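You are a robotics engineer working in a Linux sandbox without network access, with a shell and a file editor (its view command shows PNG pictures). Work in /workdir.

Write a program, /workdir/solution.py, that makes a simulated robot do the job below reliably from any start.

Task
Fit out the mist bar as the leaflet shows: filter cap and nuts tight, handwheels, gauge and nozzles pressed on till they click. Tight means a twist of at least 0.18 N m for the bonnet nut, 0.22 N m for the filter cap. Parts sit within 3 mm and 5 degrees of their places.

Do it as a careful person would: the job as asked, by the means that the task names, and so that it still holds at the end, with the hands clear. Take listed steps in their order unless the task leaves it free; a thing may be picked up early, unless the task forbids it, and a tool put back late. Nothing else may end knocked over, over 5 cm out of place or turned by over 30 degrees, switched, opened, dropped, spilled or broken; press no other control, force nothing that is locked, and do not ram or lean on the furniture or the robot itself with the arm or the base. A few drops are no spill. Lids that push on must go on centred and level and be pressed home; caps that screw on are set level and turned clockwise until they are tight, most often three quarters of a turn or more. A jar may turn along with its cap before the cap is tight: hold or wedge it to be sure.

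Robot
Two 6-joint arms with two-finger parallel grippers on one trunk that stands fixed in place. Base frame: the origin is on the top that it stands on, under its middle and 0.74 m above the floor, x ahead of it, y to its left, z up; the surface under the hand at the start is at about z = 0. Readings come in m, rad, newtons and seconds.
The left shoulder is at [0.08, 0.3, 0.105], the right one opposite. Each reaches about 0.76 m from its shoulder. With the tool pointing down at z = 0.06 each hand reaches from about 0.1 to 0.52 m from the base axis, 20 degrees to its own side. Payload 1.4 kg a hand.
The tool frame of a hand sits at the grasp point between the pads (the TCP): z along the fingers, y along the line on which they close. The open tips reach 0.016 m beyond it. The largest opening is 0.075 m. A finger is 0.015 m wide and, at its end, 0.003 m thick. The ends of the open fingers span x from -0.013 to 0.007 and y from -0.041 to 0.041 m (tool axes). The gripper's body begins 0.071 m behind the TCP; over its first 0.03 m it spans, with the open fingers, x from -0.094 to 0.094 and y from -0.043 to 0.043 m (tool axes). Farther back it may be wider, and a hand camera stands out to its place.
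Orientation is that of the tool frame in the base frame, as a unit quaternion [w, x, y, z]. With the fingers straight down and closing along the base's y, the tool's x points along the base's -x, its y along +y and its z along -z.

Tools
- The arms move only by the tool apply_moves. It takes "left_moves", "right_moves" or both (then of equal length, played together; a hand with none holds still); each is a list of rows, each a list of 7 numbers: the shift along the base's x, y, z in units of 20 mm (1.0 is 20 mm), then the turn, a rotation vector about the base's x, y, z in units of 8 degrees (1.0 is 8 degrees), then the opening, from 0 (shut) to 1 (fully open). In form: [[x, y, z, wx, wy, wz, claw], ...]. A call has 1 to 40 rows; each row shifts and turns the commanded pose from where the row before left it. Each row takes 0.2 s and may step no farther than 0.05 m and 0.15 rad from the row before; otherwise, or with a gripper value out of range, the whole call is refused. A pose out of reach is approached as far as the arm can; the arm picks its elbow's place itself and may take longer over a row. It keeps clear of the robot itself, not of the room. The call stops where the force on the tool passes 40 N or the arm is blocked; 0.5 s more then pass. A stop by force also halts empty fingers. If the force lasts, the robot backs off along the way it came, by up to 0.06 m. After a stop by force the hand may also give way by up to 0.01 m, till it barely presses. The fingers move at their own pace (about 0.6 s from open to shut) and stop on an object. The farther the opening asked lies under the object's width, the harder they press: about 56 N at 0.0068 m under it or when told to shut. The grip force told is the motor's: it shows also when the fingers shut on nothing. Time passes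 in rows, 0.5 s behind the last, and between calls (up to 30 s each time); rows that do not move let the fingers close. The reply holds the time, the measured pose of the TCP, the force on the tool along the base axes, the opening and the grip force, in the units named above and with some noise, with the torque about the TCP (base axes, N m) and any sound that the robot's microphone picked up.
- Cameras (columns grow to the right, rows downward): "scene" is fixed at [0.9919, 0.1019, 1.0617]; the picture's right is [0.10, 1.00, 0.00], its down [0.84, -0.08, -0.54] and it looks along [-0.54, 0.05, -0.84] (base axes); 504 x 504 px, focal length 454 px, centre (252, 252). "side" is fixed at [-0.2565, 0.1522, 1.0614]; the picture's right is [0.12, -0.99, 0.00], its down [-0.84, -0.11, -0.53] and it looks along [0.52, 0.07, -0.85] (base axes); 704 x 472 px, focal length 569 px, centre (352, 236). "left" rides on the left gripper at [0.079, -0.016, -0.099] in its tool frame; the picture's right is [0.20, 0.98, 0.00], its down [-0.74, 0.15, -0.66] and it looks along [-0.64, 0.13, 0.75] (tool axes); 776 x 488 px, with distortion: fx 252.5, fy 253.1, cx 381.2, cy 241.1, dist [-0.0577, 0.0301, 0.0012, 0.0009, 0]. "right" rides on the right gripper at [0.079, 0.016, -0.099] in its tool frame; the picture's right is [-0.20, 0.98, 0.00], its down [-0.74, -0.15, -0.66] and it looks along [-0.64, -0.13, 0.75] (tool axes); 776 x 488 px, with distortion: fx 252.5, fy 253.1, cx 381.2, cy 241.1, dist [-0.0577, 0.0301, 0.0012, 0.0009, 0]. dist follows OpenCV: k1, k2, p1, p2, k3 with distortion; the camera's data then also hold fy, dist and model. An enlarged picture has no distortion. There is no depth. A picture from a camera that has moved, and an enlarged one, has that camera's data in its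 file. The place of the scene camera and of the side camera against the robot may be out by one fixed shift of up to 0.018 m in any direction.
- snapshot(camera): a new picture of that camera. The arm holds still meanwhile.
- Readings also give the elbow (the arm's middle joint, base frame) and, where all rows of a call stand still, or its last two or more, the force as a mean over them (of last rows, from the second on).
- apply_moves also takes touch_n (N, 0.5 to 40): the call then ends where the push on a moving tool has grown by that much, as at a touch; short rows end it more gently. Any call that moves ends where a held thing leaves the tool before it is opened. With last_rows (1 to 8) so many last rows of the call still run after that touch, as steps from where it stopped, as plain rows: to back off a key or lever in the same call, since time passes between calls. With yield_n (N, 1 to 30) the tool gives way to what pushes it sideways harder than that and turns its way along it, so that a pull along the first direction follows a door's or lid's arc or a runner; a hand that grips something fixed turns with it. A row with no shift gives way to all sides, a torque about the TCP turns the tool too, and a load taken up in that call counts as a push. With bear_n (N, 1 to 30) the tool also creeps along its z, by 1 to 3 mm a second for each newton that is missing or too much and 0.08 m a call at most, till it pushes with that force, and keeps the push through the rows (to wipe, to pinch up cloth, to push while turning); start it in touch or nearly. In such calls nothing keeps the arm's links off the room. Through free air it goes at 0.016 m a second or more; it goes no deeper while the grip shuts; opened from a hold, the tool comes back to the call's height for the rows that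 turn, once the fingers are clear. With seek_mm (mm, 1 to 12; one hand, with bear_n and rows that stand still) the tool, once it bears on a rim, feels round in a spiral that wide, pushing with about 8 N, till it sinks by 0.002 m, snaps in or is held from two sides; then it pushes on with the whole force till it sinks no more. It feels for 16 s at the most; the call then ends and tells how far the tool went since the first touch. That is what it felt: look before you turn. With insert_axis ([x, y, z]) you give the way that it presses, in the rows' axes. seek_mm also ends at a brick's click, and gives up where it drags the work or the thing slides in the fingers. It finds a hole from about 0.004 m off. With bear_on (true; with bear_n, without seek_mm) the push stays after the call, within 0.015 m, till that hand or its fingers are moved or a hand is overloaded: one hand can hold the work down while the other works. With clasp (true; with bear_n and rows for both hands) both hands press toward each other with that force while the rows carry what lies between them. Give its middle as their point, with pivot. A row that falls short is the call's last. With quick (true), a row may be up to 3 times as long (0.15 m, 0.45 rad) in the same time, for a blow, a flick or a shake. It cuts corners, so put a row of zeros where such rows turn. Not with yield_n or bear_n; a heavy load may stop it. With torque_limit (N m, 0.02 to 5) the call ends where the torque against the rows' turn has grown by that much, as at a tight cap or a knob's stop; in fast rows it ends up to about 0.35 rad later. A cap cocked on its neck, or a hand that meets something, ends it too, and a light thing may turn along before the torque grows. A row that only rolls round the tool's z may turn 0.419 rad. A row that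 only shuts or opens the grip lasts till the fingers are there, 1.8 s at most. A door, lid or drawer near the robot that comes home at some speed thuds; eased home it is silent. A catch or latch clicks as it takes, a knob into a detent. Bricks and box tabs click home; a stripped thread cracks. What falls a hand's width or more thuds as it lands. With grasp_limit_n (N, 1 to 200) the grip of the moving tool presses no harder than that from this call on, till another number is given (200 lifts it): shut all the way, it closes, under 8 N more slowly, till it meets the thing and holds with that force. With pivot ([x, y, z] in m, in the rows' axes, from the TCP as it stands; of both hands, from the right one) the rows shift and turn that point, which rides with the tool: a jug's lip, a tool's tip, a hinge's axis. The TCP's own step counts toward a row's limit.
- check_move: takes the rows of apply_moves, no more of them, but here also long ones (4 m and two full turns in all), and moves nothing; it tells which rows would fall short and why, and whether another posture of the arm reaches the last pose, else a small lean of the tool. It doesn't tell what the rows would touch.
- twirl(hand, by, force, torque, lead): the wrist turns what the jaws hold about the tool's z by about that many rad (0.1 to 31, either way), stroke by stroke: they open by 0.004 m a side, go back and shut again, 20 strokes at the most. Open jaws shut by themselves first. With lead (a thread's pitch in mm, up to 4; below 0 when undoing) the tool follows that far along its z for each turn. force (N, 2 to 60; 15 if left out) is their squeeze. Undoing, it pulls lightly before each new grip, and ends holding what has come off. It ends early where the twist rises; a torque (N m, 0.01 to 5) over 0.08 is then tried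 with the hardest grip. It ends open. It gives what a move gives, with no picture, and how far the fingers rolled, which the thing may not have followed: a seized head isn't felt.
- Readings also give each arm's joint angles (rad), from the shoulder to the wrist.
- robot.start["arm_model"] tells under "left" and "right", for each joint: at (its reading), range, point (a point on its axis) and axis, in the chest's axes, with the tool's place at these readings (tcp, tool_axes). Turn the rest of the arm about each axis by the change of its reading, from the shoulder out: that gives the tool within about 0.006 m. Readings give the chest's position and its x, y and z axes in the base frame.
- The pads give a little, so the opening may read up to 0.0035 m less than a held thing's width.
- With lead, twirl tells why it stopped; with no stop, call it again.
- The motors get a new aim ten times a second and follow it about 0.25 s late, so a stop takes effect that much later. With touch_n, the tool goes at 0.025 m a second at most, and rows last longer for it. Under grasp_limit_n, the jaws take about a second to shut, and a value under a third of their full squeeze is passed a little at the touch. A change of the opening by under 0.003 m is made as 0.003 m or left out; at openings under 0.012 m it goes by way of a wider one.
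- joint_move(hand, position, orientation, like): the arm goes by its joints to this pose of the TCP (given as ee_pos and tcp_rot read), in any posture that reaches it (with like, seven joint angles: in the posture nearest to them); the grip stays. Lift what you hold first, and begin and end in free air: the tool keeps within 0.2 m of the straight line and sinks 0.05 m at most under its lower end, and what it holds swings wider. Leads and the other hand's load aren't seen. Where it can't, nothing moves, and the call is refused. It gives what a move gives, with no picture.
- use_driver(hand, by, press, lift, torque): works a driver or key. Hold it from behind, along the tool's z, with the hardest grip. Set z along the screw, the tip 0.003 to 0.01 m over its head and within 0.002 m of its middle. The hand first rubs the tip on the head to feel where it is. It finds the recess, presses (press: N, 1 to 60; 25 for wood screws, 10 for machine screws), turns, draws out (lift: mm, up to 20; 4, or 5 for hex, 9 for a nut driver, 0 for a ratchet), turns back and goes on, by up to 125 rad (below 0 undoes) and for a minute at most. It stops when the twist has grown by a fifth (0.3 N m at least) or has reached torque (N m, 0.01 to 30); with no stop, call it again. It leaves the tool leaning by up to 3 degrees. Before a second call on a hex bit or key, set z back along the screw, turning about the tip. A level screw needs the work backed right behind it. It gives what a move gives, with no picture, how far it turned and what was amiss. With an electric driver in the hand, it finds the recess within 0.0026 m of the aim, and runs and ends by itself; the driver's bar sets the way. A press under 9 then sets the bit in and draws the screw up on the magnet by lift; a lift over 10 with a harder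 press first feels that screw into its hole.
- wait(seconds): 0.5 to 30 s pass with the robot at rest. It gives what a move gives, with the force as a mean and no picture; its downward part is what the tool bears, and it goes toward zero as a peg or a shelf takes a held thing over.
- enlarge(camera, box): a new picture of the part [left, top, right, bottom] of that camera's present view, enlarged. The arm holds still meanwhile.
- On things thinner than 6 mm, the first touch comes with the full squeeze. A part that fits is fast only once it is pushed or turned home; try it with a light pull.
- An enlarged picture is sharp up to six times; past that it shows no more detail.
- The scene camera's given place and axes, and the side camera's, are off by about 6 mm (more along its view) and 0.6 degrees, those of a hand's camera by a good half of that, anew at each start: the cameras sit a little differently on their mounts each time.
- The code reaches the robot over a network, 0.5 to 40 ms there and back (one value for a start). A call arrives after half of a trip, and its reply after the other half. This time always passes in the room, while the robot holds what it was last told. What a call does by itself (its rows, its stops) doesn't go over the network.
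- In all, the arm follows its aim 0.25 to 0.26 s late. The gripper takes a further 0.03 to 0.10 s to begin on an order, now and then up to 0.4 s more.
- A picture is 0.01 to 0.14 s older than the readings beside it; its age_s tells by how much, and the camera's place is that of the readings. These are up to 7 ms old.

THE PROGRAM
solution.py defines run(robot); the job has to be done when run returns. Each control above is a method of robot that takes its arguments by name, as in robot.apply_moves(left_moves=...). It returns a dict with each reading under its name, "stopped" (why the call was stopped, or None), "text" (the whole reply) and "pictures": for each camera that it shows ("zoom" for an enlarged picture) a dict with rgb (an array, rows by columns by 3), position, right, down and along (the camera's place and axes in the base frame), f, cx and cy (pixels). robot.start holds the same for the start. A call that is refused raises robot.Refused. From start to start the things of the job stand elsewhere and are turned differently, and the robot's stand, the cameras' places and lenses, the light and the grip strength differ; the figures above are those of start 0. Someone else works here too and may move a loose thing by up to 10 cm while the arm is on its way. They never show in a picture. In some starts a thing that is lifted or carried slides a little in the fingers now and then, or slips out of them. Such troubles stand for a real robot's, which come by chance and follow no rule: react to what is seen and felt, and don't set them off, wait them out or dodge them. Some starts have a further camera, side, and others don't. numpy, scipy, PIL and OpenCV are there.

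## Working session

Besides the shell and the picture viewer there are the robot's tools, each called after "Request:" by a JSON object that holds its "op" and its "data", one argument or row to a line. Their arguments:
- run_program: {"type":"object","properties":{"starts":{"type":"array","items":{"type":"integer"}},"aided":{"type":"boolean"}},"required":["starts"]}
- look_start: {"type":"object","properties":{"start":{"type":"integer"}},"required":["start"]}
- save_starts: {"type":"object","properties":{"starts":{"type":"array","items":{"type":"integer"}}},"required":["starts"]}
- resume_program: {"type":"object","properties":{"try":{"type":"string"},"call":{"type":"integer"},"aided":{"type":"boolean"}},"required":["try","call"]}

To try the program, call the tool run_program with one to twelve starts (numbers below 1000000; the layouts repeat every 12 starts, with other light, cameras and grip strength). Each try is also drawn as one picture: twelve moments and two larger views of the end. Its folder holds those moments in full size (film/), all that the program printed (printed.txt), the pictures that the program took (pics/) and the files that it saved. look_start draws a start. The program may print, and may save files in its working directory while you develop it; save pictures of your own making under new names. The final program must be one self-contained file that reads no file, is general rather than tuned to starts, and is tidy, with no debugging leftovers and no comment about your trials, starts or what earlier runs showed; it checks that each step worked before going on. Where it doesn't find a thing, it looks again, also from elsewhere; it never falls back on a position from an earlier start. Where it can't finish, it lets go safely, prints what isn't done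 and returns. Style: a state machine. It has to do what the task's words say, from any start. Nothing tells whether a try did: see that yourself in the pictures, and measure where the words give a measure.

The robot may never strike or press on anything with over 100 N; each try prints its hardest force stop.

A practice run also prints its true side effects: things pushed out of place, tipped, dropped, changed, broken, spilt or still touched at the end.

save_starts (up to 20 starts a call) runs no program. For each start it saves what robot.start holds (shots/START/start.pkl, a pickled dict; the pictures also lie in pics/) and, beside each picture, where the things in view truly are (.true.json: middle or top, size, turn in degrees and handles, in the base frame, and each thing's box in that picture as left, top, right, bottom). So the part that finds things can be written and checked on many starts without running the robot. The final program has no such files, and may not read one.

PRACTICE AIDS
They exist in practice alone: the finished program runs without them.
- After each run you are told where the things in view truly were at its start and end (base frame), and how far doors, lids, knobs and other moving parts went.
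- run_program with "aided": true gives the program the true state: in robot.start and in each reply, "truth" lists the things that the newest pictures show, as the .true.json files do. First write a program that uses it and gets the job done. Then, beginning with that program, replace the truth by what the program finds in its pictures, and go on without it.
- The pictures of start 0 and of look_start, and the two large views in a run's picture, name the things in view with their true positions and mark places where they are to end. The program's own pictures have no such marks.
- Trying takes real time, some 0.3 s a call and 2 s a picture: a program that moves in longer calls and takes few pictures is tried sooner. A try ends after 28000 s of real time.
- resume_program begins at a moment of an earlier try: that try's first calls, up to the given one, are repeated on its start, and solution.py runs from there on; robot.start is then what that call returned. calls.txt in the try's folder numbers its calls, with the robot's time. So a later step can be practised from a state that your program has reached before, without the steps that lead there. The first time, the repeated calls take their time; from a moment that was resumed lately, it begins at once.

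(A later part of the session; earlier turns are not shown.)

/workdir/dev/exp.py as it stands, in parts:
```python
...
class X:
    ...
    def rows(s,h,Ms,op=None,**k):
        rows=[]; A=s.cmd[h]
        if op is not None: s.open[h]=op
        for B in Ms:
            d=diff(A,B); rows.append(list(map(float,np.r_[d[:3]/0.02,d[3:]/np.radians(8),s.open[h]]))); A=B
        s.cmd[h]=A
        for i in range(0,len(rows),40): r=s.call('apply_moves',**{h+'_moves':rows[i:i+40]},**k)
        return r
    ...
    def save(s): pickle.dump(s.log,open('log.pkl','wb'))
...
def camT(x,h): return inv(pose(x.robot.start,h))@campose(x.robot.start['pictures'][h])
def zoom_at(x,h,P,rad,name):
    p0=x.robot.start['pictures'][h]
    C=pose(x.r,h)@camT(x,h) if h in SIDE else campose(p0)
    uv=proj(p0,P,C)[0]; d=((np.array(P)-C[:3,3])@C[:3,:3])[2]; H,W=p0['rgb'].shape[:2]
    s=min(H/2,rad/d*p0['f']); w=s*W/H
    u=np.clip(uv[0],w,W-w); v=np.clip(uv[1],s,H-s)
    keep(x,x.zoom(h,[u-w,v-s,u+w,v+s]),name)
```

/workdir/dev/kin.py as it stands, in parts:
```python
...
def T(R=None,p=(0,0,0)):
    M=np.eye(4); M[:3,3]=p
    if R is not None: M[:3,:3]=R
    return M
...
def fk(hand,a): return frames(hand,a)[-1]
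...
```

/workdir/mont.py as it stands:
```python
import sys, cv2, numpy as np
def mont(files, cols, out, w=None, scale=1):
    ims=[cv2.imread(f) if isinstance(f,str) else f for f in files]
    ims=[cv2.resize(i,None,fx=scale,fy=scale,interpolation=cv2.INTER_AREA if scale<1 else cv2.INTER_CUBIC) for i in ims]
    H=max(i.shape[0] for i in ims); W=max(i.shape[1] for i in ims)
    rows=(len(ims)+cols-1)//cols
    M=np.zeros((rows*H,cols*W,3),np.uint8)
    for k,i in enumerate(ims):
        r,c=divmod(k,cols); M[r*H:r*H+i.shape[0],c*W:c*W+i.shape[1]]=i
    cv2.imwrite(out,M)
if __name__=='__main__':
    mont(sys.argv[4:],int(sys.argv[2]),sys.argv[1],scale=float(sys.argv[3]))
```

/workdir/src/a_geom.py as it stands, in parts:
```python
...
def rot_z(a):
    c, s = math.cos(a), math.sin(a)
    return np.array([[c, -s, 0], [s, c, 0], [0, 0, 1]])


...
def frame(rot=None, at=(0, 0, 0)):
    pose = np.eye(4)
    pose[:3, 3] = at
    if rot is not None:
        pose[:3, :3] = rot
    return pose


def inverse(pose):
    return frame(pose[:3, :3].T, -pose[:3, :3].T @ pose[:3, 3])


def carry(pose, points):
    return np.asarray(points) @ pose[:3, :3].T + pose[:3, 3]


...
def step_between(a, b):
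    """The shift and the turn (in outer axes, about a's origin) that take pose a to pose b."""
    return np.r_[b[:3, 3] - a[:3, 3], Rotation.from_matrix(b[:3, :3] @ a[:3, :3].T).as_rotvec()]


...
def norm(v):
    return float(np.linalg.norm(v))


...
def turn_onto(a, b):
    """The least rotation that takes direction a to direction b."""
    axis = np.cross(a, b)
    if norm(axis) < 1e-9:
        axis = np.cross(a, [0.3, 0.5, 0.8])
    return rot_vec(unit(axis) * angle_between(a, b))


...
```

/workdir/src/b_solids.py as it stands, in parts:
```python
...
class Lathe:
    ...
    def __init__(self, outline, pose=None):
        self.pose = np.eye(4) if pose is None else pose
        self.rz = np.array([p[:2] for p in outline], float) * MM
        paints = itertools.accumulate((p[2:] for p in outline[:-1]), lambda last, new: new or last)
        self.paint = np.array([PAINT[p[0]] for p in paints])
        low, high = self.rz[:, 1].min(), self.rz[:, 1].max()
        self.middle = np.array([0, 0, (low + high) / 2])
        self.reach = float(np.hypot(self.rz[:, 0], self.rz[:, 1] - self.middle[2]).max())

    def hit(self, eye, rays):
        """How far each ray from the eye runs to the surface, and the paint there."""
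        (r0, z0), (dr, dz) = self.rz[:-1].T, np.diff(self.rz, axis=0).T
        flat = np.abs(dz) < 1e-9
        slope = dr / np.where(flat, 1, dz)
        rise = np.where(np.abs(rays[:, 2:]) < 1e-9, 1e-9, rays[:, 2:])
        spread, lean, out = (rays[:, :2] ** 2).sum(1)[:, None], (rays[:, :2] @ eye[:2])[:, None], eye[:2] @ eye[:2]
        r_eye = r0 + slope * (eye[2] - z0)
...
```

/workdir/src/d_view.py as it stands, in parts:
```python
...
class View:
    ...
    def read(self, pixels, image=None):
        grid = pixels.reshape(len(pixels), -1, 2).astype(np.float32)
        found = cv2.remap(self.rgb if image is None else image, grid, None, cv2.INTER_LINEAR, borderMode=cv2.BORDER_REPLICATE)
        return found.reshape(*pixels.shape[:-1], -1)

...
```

View /workdir/v/m.png

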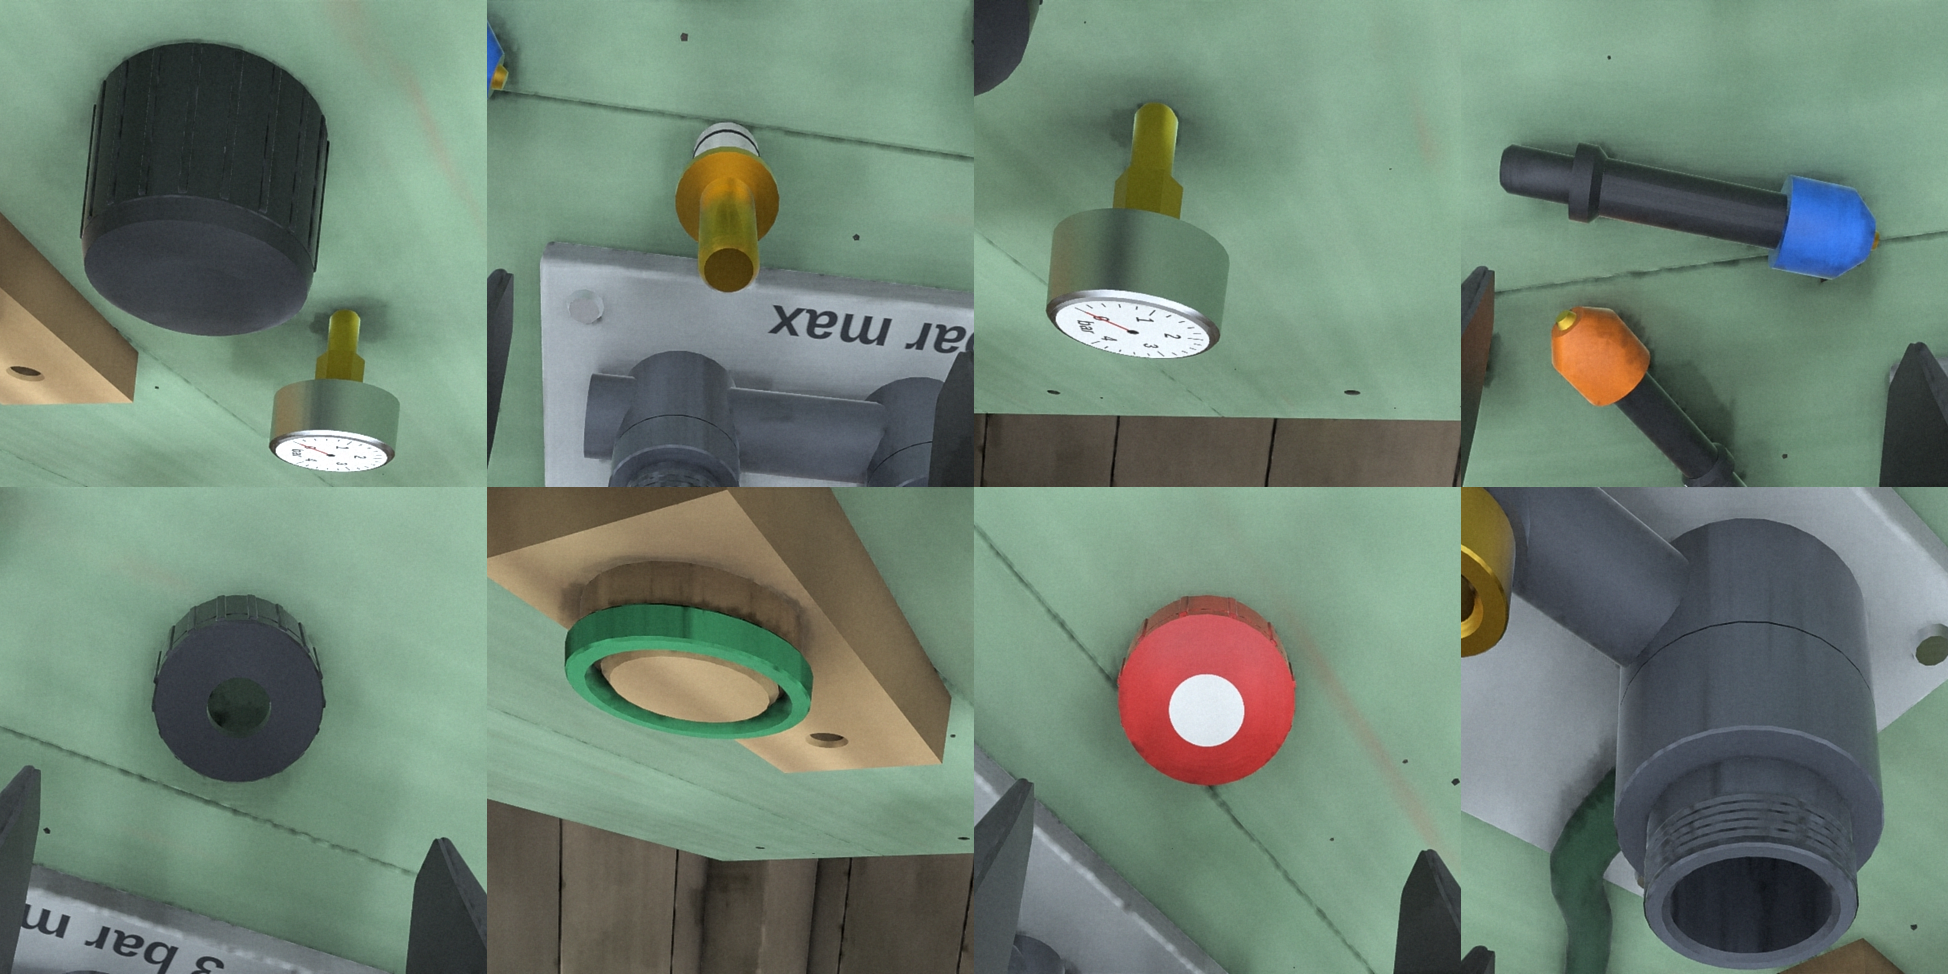

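```bash
cd /workdir && rm -f v/m.png && python - <<'E'
import cv2,numpy as np,json,glob
from mont import mont
ims=[cv2.imread(f'runs/007_start0/{n}.png') for n in 'g_prof gz_prof g_front gz_front'.split()]+[cv2.imread(f'runs/004_start0/pics/{n}_left.png') for n in ('053','055')]
print([i.shape for i in ims])
mont(ims,3,'v/m.png',scale=.85)
S={}
for f in glob.glob('shots/*/pics/*.true.json'):
    for t in json.load(open(f))['things']: S.setdefault(t['name'],set()).add(tuple(t['size']))
print(S)
E
cat runs/007_start0/solution.py runs/005_start0/solution.py
```

```text
[(472, 704, 3), (472, 704, 3), (472, 704, 3), (472, 704, 3), (488, 776, 3), (488, 776, 3)]
{'valve cartridge': {(0.023, 0.023, 0.058)}, 'filter screen': {(0.031, 0.031, 0.062)}, 'sealing ring': {(0.055, 0.055, 0.006)}, 'bonnet nut': {(0.036, 0.036, 0.016)}, 'red handwheel': {(0.038, 0.038, 0.015)}, 'blue mist nozzle': {(0.02, 0.02, 0.08)}, 'orange mist nozzle': {(0.02, 0.02, 0.08)}}
import sys; sys.path.insert(0,'/workdir/dev')
from exp import *
D=np.radians
def run(robot):
    x=X(robot); h='left'
    try:
        c=robot.start['pictures']['side']['position']; P=np.array([0.40,0.33,0.445]); v=P-c; v/=np.linalg.norm(v)
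        z=np.array([1,0.1,0.]); z-=v*(z@v); z/=np.linalg.norm(z)
        x.jline(h,tool((0.33,0.3,0.25),0,D(40)))
        for n,roll,op in (('front',0,1),('front0',0,0),('prof',90,1),('prof2',-90,1)):
            R=np.c_[v,np.cross(z,v),z]@Rz(D(roll)); B=T(R,P)
            x.jline(h,B,hold=4,op=op); x.show(h,n); M=pose(x.r,h)
            zoom_at(x,'side',(M@[-0.0,0,-0.09,1])[:3],0.135,'g_'+n); zoom_at(x,'side',(M@[-0.015,0,-0.03,1])[:3],0.065,'gz_'+n); keep(x,x.snap(h),'h_'+n)
    finally: x.save()
import sys; sys.path.insert(0,'/workdir/dev')
from exp import *
D=np.radians
def run(robot):
    x=X(robot); h='left'; t0=time.time()
    try:
        views=[((0.40,0.22,0.12),-20,0,-12),((0.47,0.25,0.13),-30,15,-7),((0.53,0.28,0.14),-10,30,-3),((0.52,0.30,0.13),-70,25,0),((0.45,0.22,0.14),40,20,-10),
               ((0.44,0.17,0.13),-45,10,-18),((0.40,0.13,0.13),-25,10,-25),((0.36,0.09,0.13),-45,10,-35),((0.33,0.05,0.12),-90,5,-40),((0.30,0.02,0.13),20,10,-45),
               ((0.33,0.06,0.13),50,10,-40),((0.38,0.12,0.13),-110,10,-30),((0.42,0.14,0.20),-25,40,-25),((0.35,0.2,0.25),-25,40,-20),((0.3,0.15,0.12),-30,0,-30),((0.42,0.1,0.13),-30,30,-30)]
        tg=[(0.465,0.18),(0.52,0.24),(0.55,0.27),(0.53,0.25),(0.5,0.22),(0.48,0.16),(0.43,0.11),(0.38,0.06),(0.335,0.01),(0.33,0.02),(0.38,0.06),(0.38,0.06),(0.43,0.11),(0.43,0.11),(0.36,0.06),(0.43,0.11)]
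        for i,((p,yaw,tilt,az),t) in enumerate(zip(views,tg)):
            B=tool(p,D(yaw),D(tilt),D(az))
            if ik(h,B) is None: print('skip',i); continue
            x.jline(h,B,hold=1); x.show(h,str(i)); keep(x,x.snap(h),'f%02d'%i); zoom_at(x,h,[*t,0.04],0.05,'z%02d'%i)
        print('real',time.time()-t0)
        parts=[('screen',(0.367,0.513,0.031),(0.40,0.52,0.10),35,0),('wheel',(0.428,0.277,0.008),(0.44,0.277,0.05),0,0),('nut',(0.292,0.164,0.008),(0.30,0.16,0.05),-30,0),
               ('cart',(0.272,0.087,0.03),(0.27,0.09,0.09),-45,0),('noz',(0.189,0.042,0.009),(0.19,0.04,0.06),-60,0),
               ('cap',(0.679,0.395,0.02),(0.62,0.39,0.12),10,50),('gauge',(0.743,0.467,0.02),(0.68,0.45,0.12),15,60),('ring',(0.75,0.312,0.03),(0.70,0.31,0.12),0,65)]
        x.jline(h,tool((0.33,0.3,0.13),0))
        for n,P,p,yaw,tilt in parts:
            B=tool(p,D(yaw),D(tilt)); U=B.copy(); U[2,3]=max(0.11,p[2])
            if ik(h,U) is None: print('skip',n); continue
            x.jline(h,U); x.jline(h,B,hold=1); x.show(h,n); keep(x,x.snap(h),'f_'+n); zoom_at(x,h,P,0.055,'z_'+n); x.jline(h,U)
        for n,P,rad in (('ring',(0.75,0.33,0.02),0.07),('gauge',(0.743,0.467,0.02),0.04),('cap',(0.679,0.395,0.02),0.04)):
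            x.jline(h,tool((0.33,0.3,0.13),0)); zoom_at(x,'scene',P,rad,'sc_'+n); zoom_at(x,'side',P,rad,'si_'+n)
        print('real',time.time()-t0)
    finally: x.save()
```

View /workdir/v/m.png

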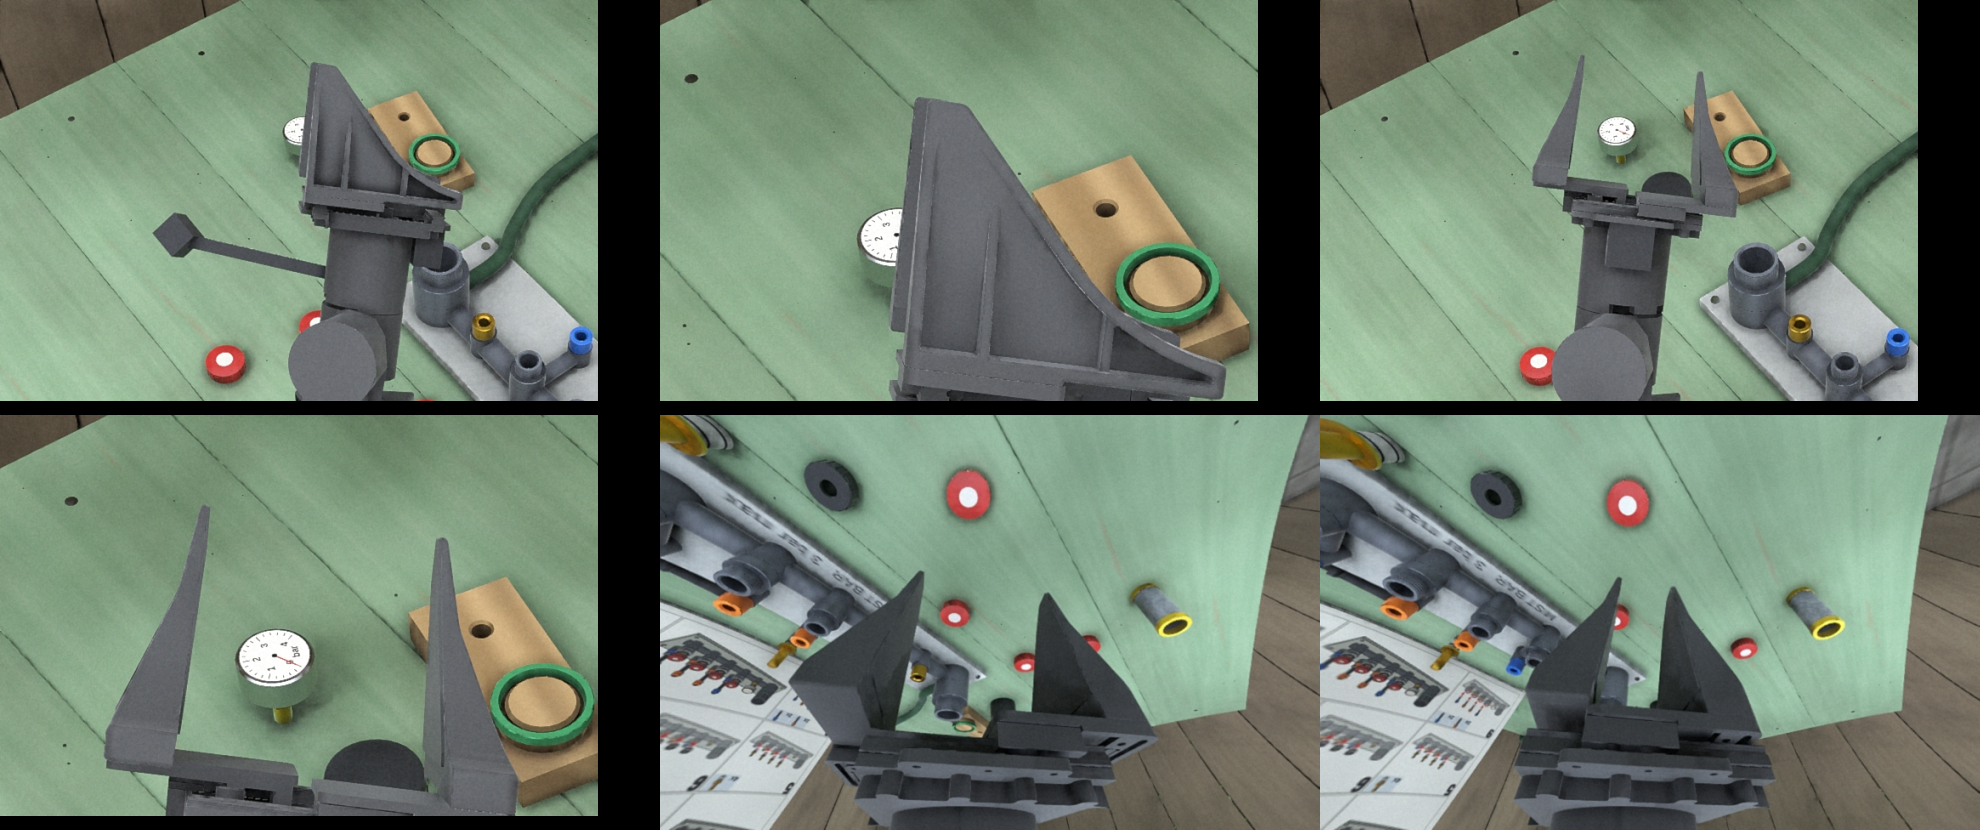

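```bash
cd /workdir
cat > src/e_kin.py <<'E'


# ---------------------------------------------------------------- the arm's build

SIDES = {"left": 1.0, "right": -1.0}
LINKS = np.array([[0.06, 0.3, 0.105], [0.02, 0, 0], [0, 0, 0.264], [-0.06, 0, 0.245], [0, 0, 0.0741], [0, 0, 0]])
AXES = (2, 1, 1, 1, 0, 2)
TCP = np.array([0.044, 0, 0.1661])
LOWEST = np.array([-2.55, -1.5, 0.42, -1.49, -1.49, -2.0])
HIGHEST = np.array([2.55, 2.0, 3.0, 1.49, 1.49, 2.0])


def turns(axis, angles):
    """Rotations about one of the three axes, for an array of angles."""
    angles = np.asarray(angles, float)
    rot = np.zeros(angles.shape + (3, 3))
    i, j = (axis + 1) % 3, (axis + 2) % 3
    rot[..., axis, axis] = 1
    rot[..., i, i] = rot[..., j, j] = np.cos(angles)
    rot[..., j, i] = np.sin(angles)
    rot[..., i, j] = -rot[..., j, i]
    return rot


def frames(rots, ats):
    poses = np.zeros(np.broadcast_shapes(np.shape(rots)[:-2], np.shape(ats)[:-1]) + (4, 4))
    poses[..., :3, :3], poses[..., :3, 3], poses[..., 3, 3] = rots, ats, 1
    return poses


def shoulder(side):
    return LINKS[0] * [1, SIDES[side], 1]


def link_poses(side, joints):
    """The poses of the six links and of the tool, for one set of joint angles or many."""
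    poses = [frames(turns(2, joints[..., 0]), shoulder(side))]
    for i in range(1, 6):
        poses.append(poses[-1] @ frames(turns(AXES[i], joints[..., i]), LINKS[i]))
    return poses + [poses[-1] @ frame(None, TCP)]


def tool_pose(side, joints):
    return link_poses(side, joints)[-1]


def jacobian(side, joints):
    poses = link_poses(side, joints)
    axes = np.array([pose[:3, axis] for pose, axis in zip(poses, AXES)])
    return np.c_[np.cross(axes, [poses[-1][:3, 3] - pose[:3, 3] for pose in poses[:6]]), axes].T


def solve_joints(side, poses):
    """The joint angles for tool poses, and how far inside the joints' ranges they are (below 0: out of reach)."""
    rot = poses[..., :3, :3]
    wrist = poses[..., :3, 3] - rot @ TCP - shoulder(side)
    swing = np.arctan2(wrist[..., 1], wrist[..., 0])
    rest = turns(2, -swing) @ rot
    pitch = np.arctan2(rest[..., 0, 2], rest[..., 2, 2]) % (2 * math.pi)
    out = np.hypot(wrist[..., 0], wrist[..., 1]) - LINKS[1, 0] - LINKS[4, 2] * np.sin(pitch)
    up = wrist[..., 2] - LINKS[4, 2] * np.cos(pitch)
    upper, fore = LINKS[2, 2], norm(LINKS[3])
    cosine = (out * out + up * up - upper ** 2 - fore ** 2) / (2 * upper * fore)
    bend = np.arccos(np.clip(cosine, -1, 1))
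    lift = np.arctan2(out, up) - np.arctan2(fore * np.sin(bend), upper + fore * np.cos(bend))
    elbow = bend + math.atan2(-LINKS[3, 0], LINKS[3, 2])
    joints = np.stack([swing, lift, elbow, pitch - lift - elbow, np.arcsin(np.clip(-rest[..., 1, 2], -1, 1)),
                       np.arctan2(rest[..., 1, 0], rest[..., 1, 1])], -1)
    return joints, np.minimum(joints - LOWEST, HIGHEST - joints).min(-1) - np.maximum(np.abs(cosine) - 1, 0)
E
cat > src/f_room.py <<'E'


# ---------------------------------------------------------------- clearance

def balls_along(start, end, radius, last=None):
    """Balls (middle and radius, from mm) that fill a rod or a cone."""
    last = radius if last is None else last
    count = 1 + math.ceil(norm(np.subtract(end, start)) / max(0.55 * (radius + last), 3.5))
    return np.linspace([*start, radius], [*end, last], count) * MM


FINGER_BALLS = np.concatenate([
    balls_along((6.5, 1.5, 14.5), (6.5, 2.5, -5), 1.6, 2.6), balls_along((0, 1.5, 14.5), (-3, 2.5, -5), 1.6, 2.6),
    balls_along((-6.5, 1.5, 14.5), (-23, 2.5, -5), 1.6, 2.6), balls_along((5, 4, -10), (4, 6, -25), 4, 6),
    balls_along((-25, 4, -10), (-36, 6, -25), 4, 6), balls_along((-10, 4, -10), (-16, 6, -25), 4, 6),
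    balls_along((2, 9, -35), (0, 15, -54), 9, 14), balls_along((-44, 8, -36), (-88, 8, -60), 8, 7),
    balls_along((-25, 15, -52), (-60, 15, -56), 14, 12), balls_along((6, 27, -60), (-88, 22, -61), 6)])
PALM_BALLS = np.concatenate([
    *(balls_along((x, -34, -80), (x, 34, -80), 14) for x in (-6, -32, -58, -81)),
    balls_along((-44, 0, -105), (-44, 0, -150), 31), balls_along((-80, 0, -100), (-80, 0, -106), 17)])
CAMERA_BALLS = np.concatenate([balls_along((-5, 4, -119), (72, 15, -112), 7), [[0.086, 0.017, -0.108, 0.016]]])
ARM_BALLS = ((1, balls_along((0, 0, 60), (0, 0, 264), 42)), (2, balls_along((-55, 0, 30), (-60, 0, 245), 36)),
             (3, balls_along((0, 0, 0), (0, 0, 74), 40)))


def hand_balls(side, gap):
    finger = FINGER_BALLS + [0, gap / 2, 0, 0]
    return np.r_[finger, finger * [1, -1, 1, 1], PALM_BALLS, CAMERA_BALLS * [1, -SIDES[side], 1, 1]]


def placed(poses, balls):
    """Balls carried to each of the poses."""
    middles = balls[:, :3] @ np.swapaxes(poses[..., :3, :3], -1, -2) + poses[..., None, :3, 3]
    return np.concatenate([middles, np.broadcast_to(balls[:, 3:], middles.shape[:-1] + (1,))], -1)


def arm_balls(side, joints, tool_balls):
    poses = link_poses(side, joints)
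    return np.concatenate([placed(poses[-1], tool_balls)] + [placed(poses[i], balls) for i, balls in ARM_BALLS], -2)


class Obstacle:
    """A box (three half sizes) or a drum about its z (radius and half height), with a margin for doubt."""

    def __init__(self, pose, half, margin=0.0):
        self.pose, self.half, self.margin = pose, np.array(half, float), margin
        self.extent = np.abs(pose[:3, :3]) @ self.half[[0, -2, -1]] + margin

    def distance(self, points):
        local = (points - self.pose[:3, 3]) @ self.pose[:3, :3]
        if len(self.half) == 2:
            local = np.c_[np.hypot(local[:, 0], local[:, 1]), local[:, 2]]
        over = np.abs(local) - self.half
        return np.linalg.norm(np.maximum(over, 0), axis=1) + np.minimum(over.max(1), 0) - self.margin


def obstacles_of(body, margin=0.0):
    found = []
    for solid in body.solids:
        pose = body.pose @ solid.pose
        if isinstance(solid, Hull):
            found.append(Obstacle(pose @ frame(None, solid.middle), np.ptp(solid.corners, axis=0) / 2, margin))
        else:
            found += [Obstacle(pose @ frame(None, (0, 0, (low + high) / 2)), (radius, (high - low) / 2), margin)
                      for radius, low, high in solid.drums]
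    return found


def clearance(balls, obstacles, most=0.03):
    """The least distance between each set of balls and the obstacles, up to `most`."""
    flat = balls.reshape(-1, 4)
    least = np.full(len(flat), most)
    low, high = (flat[:, :3] - flat[:, 3:] - most).T.copy(), (flat[:, :3] + flat[:, 3:] + most).T.copy()
    lowest, highest = low.min(1), high.max(1)
    for obstacle in obstacles:
        a, b = obstacle.pose[:3, 3] - obstacle.extent, obstacle.pose[:3, 3] + obstacle.extent
        if (b < lowest).any() or (a > highest).any():
            continue
        near = np.flatnonzero((low[0] < b[0]) & (high[0] > a[0]) & (low[1] < b[1]) & (high[1] > a[1]) & (low[2] < b[2]))
        if len(near):
            least[near] = np.minimum(least[near], obstacle.distance(flat[near, :3]) - flat[near, 3])
    return least.reshape(balls.shape[:-1]).min(-1)


def height_over_table(balls):
    return (balls[..., 2] - balls[..., 3]).min(-1)
E
python - <<'E'
import re
s=open('/workdir/src/b_solids.py').read()
s=s.replace('''        self.reach = float(np.hypot(self.rz[:, 0], self.rz[:, 1] - self.middle[2]).max())
''','''        self.reach = float(np.hypot(self.rz[:, 0], self.rz[:, 1] - self.middle[2]).max())
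        self.drums = []
        for (r0, z0), (r1, z1) in zip(self.rz, self.rz[1:]):
            if z1 > z0 and z1 > (self.drums[-1][2] if self.drums else low):
                if self.drums and abs(max(r0, r1) - self.drums[-1][0]) < 1.6 * MM:
                    self.drums[-1] = (max(r0, r1, self.drums[-1][0]), self.drums[-1][1], z1)
                else:
                    self.drums.append((max(r0, r1), z0, z1))
''')
open('/workdir/src/b_solids.py','w').write(s)
E
cat > dev/lib.py <<'E'
import glob,sys,pickle,os
sys.path[:0]=['/workdir/dev','/workdir']
for _f in sorted(glob.glob('/workdir/src/*.py')): exec(compile(open(_f).read(),_f,'exec'))
np.set_printoptions(precision=4,suppress=True,linewidth=170)
E
sed -i "s#^for f in ('a_geom'.*#from lib import *#" dev/barmodel.py
cd dev && python - <<'E'
from lib import *
import kin,time
rng=np.random.default_rng(0); q=rng.uniform(LOWEST,HIGHEST,(2000,6)); q[:,1]=abs(q[:,1])*.5; q[:,2]*=.7; q[:,2]+=.2
t=time.time(); P=tool_pose('left',q); j,m=solve_joints('left',P); print(time.time()-t, np.median(abs(j-q)),(abs(j-q).max(1)<1e-6).mean(), abs(P[0]-kin.fk('left',q[0])).max())
print(len(hand_balls('left',.075)), arm_balls('left',q,hand_balls('left',.05)).shape)
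J=jacobian('left',q[0]); d=rng.normal(size=6)*1e-5; print(J@d/step_between(P[0],tool_pose('left',q[0]+d)))
E
cat cam.py rect.py t6.py
```

```text
0.003972530364990234 1.1102230246251565e-16 0.9655 0.0
176 (2000, 192, 4)
[1. 1. 1. 1. 1. 1.]
import json,cv2,numpy as np
from kin import *
def loadpic(base):
    d=json.load(open(base+'.json')); d={k:(np.array(v) if isinstance(v,list) else v) for k,v in d.items()}
    d['rgb']=cv2.imread(base+'.png')[:,:,::-1].copy(); return d
def K(p): return np.array([[p['f'],0,p['cx']],[0,p.get('fy',p['f']),p['cy']],[0,0,1.]])
def ray(p,uv,C=None):
    C=campose(p) if C is None else C
    n=cv2.undistortPoints(np.array(uv,float).reshape(-1,1,2),K(p),p.get('dist')).reshape(-1,2)
    return np.c_[n,np.ones(len(n))]@C[:3,:3].T
def onz(p,uv,z,C=None):
    C=campose(p) if C is None else C
    d=ray(p,uv,C); return C[:3,3]+d*((z-C[2,3])/d[:,2])[:,None]
def proj(p,P,C=None):
    C=campose(p) if C is None else C
    X=(np.atleast_2d(P)-C[:3,3])@C[:3,:3]; x=X[:,0]/X[:,2]; y=X[:,1]/X[:,2]
    if p.get('dist') is not None:
        k1,k2,p1,p2,k3=p['dist']; r2=x*x+y*y; g=1+k1*r2+k2*r2*r2
        x,y=x*g+2*p1*x*y+p2*(r2+2*x*x),y*g+p1*(r2+2*y*y)+2*p2*x*y
    return np.c_[x*p['f']+p['cx'],y*p.get('fy',p['f'])+p['cy']]
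import sys,pickle; sys.path.insert(0,'/workdir/dev'); sys.path.insert(0,'/workdir')
from cam import *
from mont import mont
d=sys.argv[1]; L=pickle.load(open(d+'/log.pkl','rb')); out=[]
for e in L:
    if e.get('file','') in('g_front','g_prof','g_front0','g_prof2'):
        p=e['pics']['zoom']; im=cv2.imread(d+'/'+e['file']+'.png'); M=pose(e['r'],'left')
        zz,aa=np.meshgrid(np.arange(40,-260,-0.4),np.arange(-125,125,0.4))
        P=np.c_[np.full(zz.size,-20.),aa.ravel(),zz.ravel()] if 'front' in e['file'] else np.c_[aa.ravel(),np.zeros(zz.size),zz.ravel()]
        uv=proj(p,P*1e-3@M[:3,:3].T+M[:3,3]).astype(np.float32).reshape(*zz.shape,2)
        o=cv2.remap(im,uv[...,0],uv[...,1],cv2.INTER_CUBIC); o=(255*(o/255.)**0.7).astype(np.uint8)
        for z in range(20,-260,-20):
            u=int((40-z)/0.4); cv2.line(o,(u,0),(u,8),(0,255,255)); cv2.putText(o,str(z),(u-14,20),0,0.35,(0,255,255))
            for a in range(-120,125,20): cv2.circle(o,(u,int((a+125)/0.4)),1,(0,0,255),-1)
        for a in range(-120,125,20): cv2.putText(o,str(a),(2,int((a+125)/0.4)+4),0,0.35,(0,255,255))
        out.append(o)
mont(out,2,'v/m.png')
from barmodel import *
from cam import loadpic
res=pickle.load(open('bars.pkl','rb')); out=[]
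for s in (0,3,4,7,8,10):
    m,c,M=res[s][0]; p=loadpic(f'/workdir/shots/{s}/pics/000_{c}'); v=View(p,kin.campose(p))
    xx,yy=np.meshgrid(np.arange(-.62,.74,.0018),np.arange(.42,-.42,-.0018)); uv=v.project(carry(M,np.c_[xx.ravel(),yy.ravel(),np.full(xx.size,0.0)]))[0].reshape(*xx.shape,2)
    im=cv2.remap(p['rgb'][:,:,::-1],uv.astype(np.float32),None,cv2.INTER_CUBIC)
    for x in np.arange(-.6,.75,.1):
        cv2.putText(im,'%d'%round(x*100),(int((x+.62)/.0018)-8,12),0,.4,(0,255,255))
        for y in np.arange(-.4,.41,.1): cv2.circle(im,(int((x+.62)/.0018),int((.42-y)/.0018)),1,(255,0,255),-1); cv2.putText(im,'%d'%round(y*100),(0,int((.42-y)/.0018)+4),0,.4,(0,255,255))
    cv2.putText(im,str(s),(700,450),0,1,(0,0,255),2); out.append(im)
mont(out,2,'/workdir/v/m.png')
```

```bash
cd /workdir && cat > dev/exp2.py <<'E'
from lib import *
import exp,kin,time
from exp import X,keep,zoom_at,camT
def which(robot):
    d=[norm(np.r_[robot.start['left_ee_pos'],robot.start['right_ee_pos']]-np.r_[s['left_ee_pos'],s['right_ee_pos']]) for s in (pickle.load(open(f'/workdir/shots/{i}/start.pkl','rb')) for i in range(12))]
    return int(np.argmin(d))
def setup(robot):
    s=which(robot); B=pickle.load(open('/workdir/dev/bars.pkl','rb'))[s][0][2]; h='left' if s in (0,1,2,7,9) else 'right'
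    truth={}
    for f in glob.glob(f'/workdir/shots/{s}/pics/*.true.json'):
        import json
        for t in json.load(open(f))['things']: truth[tuple(t['centre'])]=t
    obs=[Obstacle(B@frame(None,(.08,.29,.04)),(.30,.16,.04)),Obstacle(B@frame(None,(.08,.31,.12)),(.30,.15,.04)),Obstacle(B@frame(None,(.08,.33,.24)),(.30,.14,.08)),
         Obstacle(B@frame(None,(.035,.027,.032)),(.22,.07,.034)),Obstacle(B@frame(None,(-.135,0,.045)),(.035,.045)),Obstacle(frame(None,(0,0,.5)),(.06,.6)),
         Obstacle(frame(None,(.1,-.36*SIDES[h],.3)),(.2,.14,.3)),Obstacle(B@frame(None,(.38,.07,0)),(.15,.12,.025)),Obstacle(B@frame(None,(-.31,.11,0)),(.12,.08,.035))]
    obs+=[Obstacle(frame(None,(*t['centre'][:2],0)),(.042 if 'nozzle' in t['name'] else t['size'][0]/2,t['foot_top_z'][1])) for t in truth.values()]
    return s,B,h,list(truth.values()),obs
def free(h,q,obs,low=.07,m=.012):
    b=arm_balls(h,np.atleast_2d(q),hand_balls(h,.075)); return (clearance(b,obs)>m)&(height_over_table(b[:,:176])>low)
def pathfree(h,a,b,obs,**k): return free(h,np.linspace(a,b,25),obs,**k).all()
def goq(x,h,b,hold=1,**k):
    a=solve_joints(h,x.cmd[h])[0]; n=1
    while True:
        Ms=tool_pose(h,np.linspace(a,b,n+1)); ds=np.array([step_between(Ms[i],Ms[i+1]) for i in range(n)])
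        if np.linalg.norm(ds[:,:3],axis=1).max()<0.045 and np.linalg.norm(ds[:,3:],axis=1).max()<0.14: break
        n+=1
    return x.rows(h,list(Ms[1:])+[Ms[-1]]*hold,**k)
def cur(x,h): return solve_joints(h,x.cmd[h])[0]
def park(x):
    for h in SIDES: goq(x,h,np.array([0,-.5,1.9,1.3,0,0]),0)
def route(x,h,q,obs,rng,**k):
    a=cur(x,h)
    if pathfree(h,a,q,obs,**k): goq(x,h,q); return True
    for _ in range(150):
        v=a+(q-a)*rng.uniform()+rng.normal(size=6)*.15-[0,rng.uniform(0,.6),0,0,0,0]
        if (v>LOWEST).all() and (v<HIGHEST).all() and pathfree(h,a,v,obs,**k) and pathfree(h,v,q,obs,**k): goq(x,h,v,0); goq(x,h,q); return True
    return False
def looking(h,mount,P,dist,elev,az,spin):
    d=np.array([math.cos(elev)*math.cos(az),math.cos(elev)*math.sin(az),-math.sin(elev)]); R=turn_onto(UP,d)@rot_z(spin)
    return solve_joints(h,frame(R,P-d*dist)@inverse(mount))
E
cat > solution.py <<'E'
import sys; sys.path.insert(0,'/workdir/dev')
from exp2 import *
def run(robot):
    x=X(robot); s,B,h,truth,obs=setup(robot); rng=np.random.default_rng(s); mount=camT(x,h); t0=time.time()
    try:
        park(x)
        for hh in SIDES:
            goq(x,hh,np.array([0.3*SIDES[hh],0.1,1.7,1.3,0,0]))
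            for op in (1,.5,.15):
                x.rows(hh,[x.cmd[hh]]*5,op=op); zoom_at(x,hh,carry(kin.pose(x.r,hh),[0,0,-.005]),.02+.02*op,f'fin_{hh}_{op}')
            x.open[hh]=1; goq(x,hh,np.array([0,-.5,1.9,1.3,0,0]),0)
        n=0
        while n<44:
            P=carry(B,[rng.uniform(-.135,.21),.02,.04]); q,m=looking(h,mount,P,rng.uniform(.16,.3),rng.uniform(.5,1.5),rng.uniform(-np.pi,np.pi),rng.uniform(-np.pi,np.pi))
            if m<.08 or tool_pose(h,q)[2,2]>-.45 or not free(h,q,obs,m=.025)[0] or not route(x,h,q,obs,rng): continue
            zoom_at(x,h,P,.11,'b%02d'%n); n+=1
            if n%4==1:
                for k in range(3):
                    d=rng.choice([-1,1],6)*.045; goq(x,h,q+d*[.7,.7,.7,1,1,1],0); goq(x,h,q); zoom_at(x,h,P,.11,'b%02d'%n); n+=1
        print('real',time.time()-t0,x.r['time_s'])
        done=set()
        for t in sorted(truth,key=lambda t:norm(np.array(t['centre'])-shoulder(h))):
            name=t['name'].split()[-1]; P=np.array(t['centre'])
            if name in done or norm((P-shoulder(h))[:2])<.2: continue
            got=0
            for _ in range(4000):
                q,m=looking(h,mount,P,rng.uniform(.13,.2),(.45,.8,1.2)[got]+rng.uniform(-.1,.15),rng.uniform(-np.pi,np.pi),rng.uniform(-np.pi,np.pi))
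                T=tool_pose(h,q); l=carry(inverse(T),P)
                if m<.05 or not free(h,q,obs,low=.035,m=.02)[0] or not route(x,h,q,obs,rng,low=.03): continue
                zoom_at(x,h,P,.045,f'p_{name}_{got}'); x.log[-1]['thing']=t; got+=1
                if got==3: break
            if got: done.add(name)
        print('real',time.time()-t0,x.r['time_s'])
    finally: x.save()
E
cd dev && python -c "
from exp2 import *
print([norm(np.array(pickle.load(open(f'/workdir/shots/{i}/start.pkl','rb'))['left_ee_pos'])).__round__(3) for i in range(12)])
for q in ([0,-.5,1.9,1.3,0,0],[0.3,0.1,1.7,1.3,0,0]): print(tool_pose('left',np.array(q))[:3,2:])"
```

```text
[0.509, 0.509, 0.509, 0.508, 0.508, 0.508, 0.508, 0.508, 0.509, 0.508, 0.508, 0.508]
[[ 0.4274  0.2475]
 [ 0.      0.3   ]
 [-0.9041  0.2015]]
[[ 0.0397  0.3128]
 [ 0.0123  0.3782]
 [-0.9991  0.1286]]
```

Request:
{"op": "run_program", "data": {
  "starts": [0,3,8]
}}

```text
start 0: the program ran to its end; ended at 143 s after 155 calls; force stops 0; side effects: none; picture: runs/008_start0/film.png
truly, at the start (base frame, m): valve cartridge middle [0.51, 0.036, 0.029], turned -9.0 degrees; valve cartridge middle [0.272, 0.087, 0.029], turned 44.0 degrees; valve cartridge middle [0.351, -0.147, 0.029], turned -65.0 degrees; valve cartridge middle [0.368, -0.069, 0.029], turned 32.0 degrees; filter screen middle [0.367, 0.513, 0.031], turned -134.0 degrees; sealing ring middle [0.75, 0.312, 0.031], turned -146.0 degrees; bonnet nut middle [0.292, 0.164, 0.008], turned -31.0 degrees; red handwheel middle [0.285, 0.283, 0.008], turned 165.0 degrees; blue mist nozzle middle [0.189, 0.042, 0.009], turned 128.0 degrees; bonnet nut middle [0.221, 0.127, 0.008], turned 142.0 degrees; red handwheel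 middle [0.522, 0.398, 0.008], turned 20.0 degrees; orange mist nozzle middle [0.415, -0.02, 0.009], turned -139.0 degrees; bonnet nut middle [0.155, -0.032, 0.008], turned -79.0 degrees; red handwheel middle [0.428, 0.277, 0.008], turned 141.0 degrees; orange mist nozzle middle [0.22, -0.012, 0.009], turned -20.0 degrees; bonnet nut middle [0.136, 0.209, 0.008], turned 161.0 degrees
truly, at the end (base frame, m): valve cartridge middle [0.51, 0.036, 0.029], turned -9.0 degrees; valve cartridge middle [0.272, 0.087, 0.029], turned 44.0 degrees; valve cartridge middle [0.351, -0.147, 0.029], turned -65.0 degrees; valve cartridge middle [0.368, -0.069, 0.029], turned 32.0 degrees; filter screen middle [0.367, 0.513, 0.031], turned -134.0 degrees; sealing ring middle [0.75, 0.312, 0.031], turned -146.0 degrees; bonnet nut middle [0.292, 0.164, 0.008], turned -31.0 degrees; red handwheel middle [0.285, 0.283, 0.008], turned 165.0 degrees; blue mist nozzle middle [0.189, 0.042, 0.009], turned 128.0 degrees; bonnet nut middle [0.221, 0.127, 0.008], turned 142.0 degrees; red handwheel middle [0.522, 0.398, 0.008], turned 20.0 degrees; orange mist nozzle middle [0.415, -0.02, 0.009], turned -139.0 degrees; bonnet nut middle [0.155, -0.032, 0.008], turned -79.0 degrees; red handwheel middle [0.428, 0.277, 0.008], turned 141.0 degrees; orange mist nozzle middle [0.22, -0.012, 0.009], turned -20.0 degrees; bonnet nut middle [0.136, 0.209, 0.008], turned 161.0 degrees
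real 82.90344262123108 116.9
real 106.58023047447205 143.1

start 3: the program ran to its end; ended at 138 s after 148 calls; force stops 0; side effects: none; picture: runs/008_start3/film.png
truly, at the start (base frame, m): valve cartridge middle [0.494, -0.529, 0.029], turned 173.0 degrees; valve cartridge middle [0.34, -0.651, 0.029], turned 0.0 degrees; valve cartridge middle [0.314, -0.561, 0.029], turned -149.0 degrees; valve cartridge middle [0.25, -0.559, 0.029], turned -121.0 degrees; filter screen middle [0.571, -0.01, 0.031], turned 50.0 degrees; sealing ring middle [0.433, -0.03, 0.031], turned -88.0 degrees; bonnet nut middle [0.348, -0.049, 0.008], turned -43.0 degrees; red handwheel middle [0.11, -0.456, 0.008], turned 112.0 degrees; blue mist nozzle middle [0.278, -0.413, 0.014], turned -180.0 degrees; bonnet nut middle [0.122, -0.169, 0.008], turned -6.0 degrees; red handwheel middle [0.148, -0.039, 0.008], turned -177.0 degrees; orange mist nozzle middle [0.467, -0.401, 0.009], turned 25.0 degrees; bonnet nut middle [0.274, -0.634, 0.008], turned 93.0 degrees; red handwheel middle [0.242, -0.271, 0.008], turned 74.0 degrees; orange mist nozzle middle [0.133, -0.583, 0.009], turned -20.0 degrees; bonnet nut middle [0.566, -0.681, 0.008], turned -5.0 degrees
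truly, at the end (base frame, m): valve cartridge middle [0.494, -0.529, 0.029], turned 173.0 degrees; valve cartridge middle [0.34, -0.651, 0.029], turned 0.0 degrees; valve cartridge middle [0.314, -0.561, 0.029], turned -149.0 degrees; valve cartridge middle [0.25, -0.559, 0.029], turned -121.0 degrees; filter screen middle [0.571, -0.01, 0.031], turned 50.0 degrees; sealing ring middle [0.433, -0.03, 0.031], turned -88.0 degrees; bonnet nut middle [0.348, -0.049, 0.008], turned -43.0 degrees; red handwheel middle [0.11, -0.456, 0.008], turned 112.0 degrees; blue mist nozzle middle [0.278, -0.413, 0.014], turned -180.0 degrees; bonnet nut middle [0.122, -0.169, 0.008], turned -6.0 degrees; red handwheel middle [0.148, -0.039, 0.008], turned -177.0 degrees; orange mist nozzle middle [0.467, -0.401, 0.009], turned 25.0 degrees; bonnet nut middle [0.274, -0.634, 0.008], turned 93.0 degrees; red handwheel middle [0.242, -0.271, 0.008], turned 74.0 degrees; orange mist nozzle middle [0.133, -0.583, 0.009], turned -20.0 degrees; bonnet nut middle [0.566, -0.681, 0.008], turned -5.0 degrees
real 86.2716121673584 125.9
real 100.78647017478943 137.8

start 8: the program ran to its end; ended at 131 s after 148 calls; force stops 0; side effects: none; picture: runs/008_start8/film.png
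truly, at the start (base frame, m): valve cartridge middle [0.222, -0.463, 0.029], turned 147.0 degrees; valve cartridge middle [0.096, -0.535, 0.029], turned 169.0 degrees; valve cartridge middle [0.26, -0.598, 0.029], turned -17.0 degrees; valve cartridge middle [0.444, -0.808, 0.029], turned 102.0 degrees; filter screen middle [0.472, -0.162, 0.031], turned 75.0 degrees; sealing ring middle [0.424, -0.023, 0.031], turned -98.0 degrees; bonnet nut middle [0.273, -0.335, 0.008], turned -163.0 degrees; red handwheel middle [0.15, 0.012, 0.008], turned 20.0 degrees; blue mist nozzle middle [0.478, -0.469, 0.009], turned -60.0 degrees; bonnet nut middle [0.177, -0.358, 0.008], turned -7.0 degrees; red handwheel middle [0.487, -0.244, 0.008], turned 141.0 degrees; orange mist nozzle middle [0.495, -0.737, 0.009], turned -95.0 degrees; bonnet nut middle [0.568, -0.614, 0.008], turned -163.0 degrees; red handwheel middle [0.298, 0.086, 0.008], turned 86.0 degrees; orange mist nozzle middle [0.584, -0.718, 0.009], turned 173.0 degrees; bonnet nut middle [0.167, -0.58, 0.008], turned 122.0 degrees
truly, at the end (base frame, m): valve cartridge middle [0.222, -0.463, 0.029], turned 147.0 degrees; valve cartridge middle [0.096, -0.535, 0.029], turned 169.0 degrees; valve cartridge middle [0.26, -0.598, 0.029], turned -17.0 degrees; valve cartridge middle [0.444, -0.808, 0.029], turned 102.0 degrees; filter screen middle [0.472, -0.162, 0.031], turned 75.0 degrees; sealing ring middle [0.424, -0.023, 0.031], turned -98.0 degrees; bonnet nut middle [0.273, -0.335, 0.008], turned -163.0 degrees; red handwheel middle [0.15, 0.012, 0.008], turned 20.0 degrees; blue mist nozzle middle [0.478, -0.469, 0.009], turned -60.0 degrees; bonnet nut middle [0.177, -0.358, 0.008], turned -7.0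 degrees; orange mist nozzle middle [0.495, -0.737, 0.009], turned -95.0 degrees; bonnet nut middle [0.568, -0.614, 0.008], turned -163.0 degrees; red handwheel middle [0.298, 0.086, 0.008], turned 86.0 degrees; orange mist nozzle middle [0.584, -0.718, 0.009], turned 173.0 degrees; bonnet nut middle [0.167, -0.58, 0.008], turned 122.0 degrees; red handwheel middle [0.63, 0.01, 0.008], turned 172.0 degrees
real 82.6044852733612 115.8
real 99.98112630844116 130.5
```

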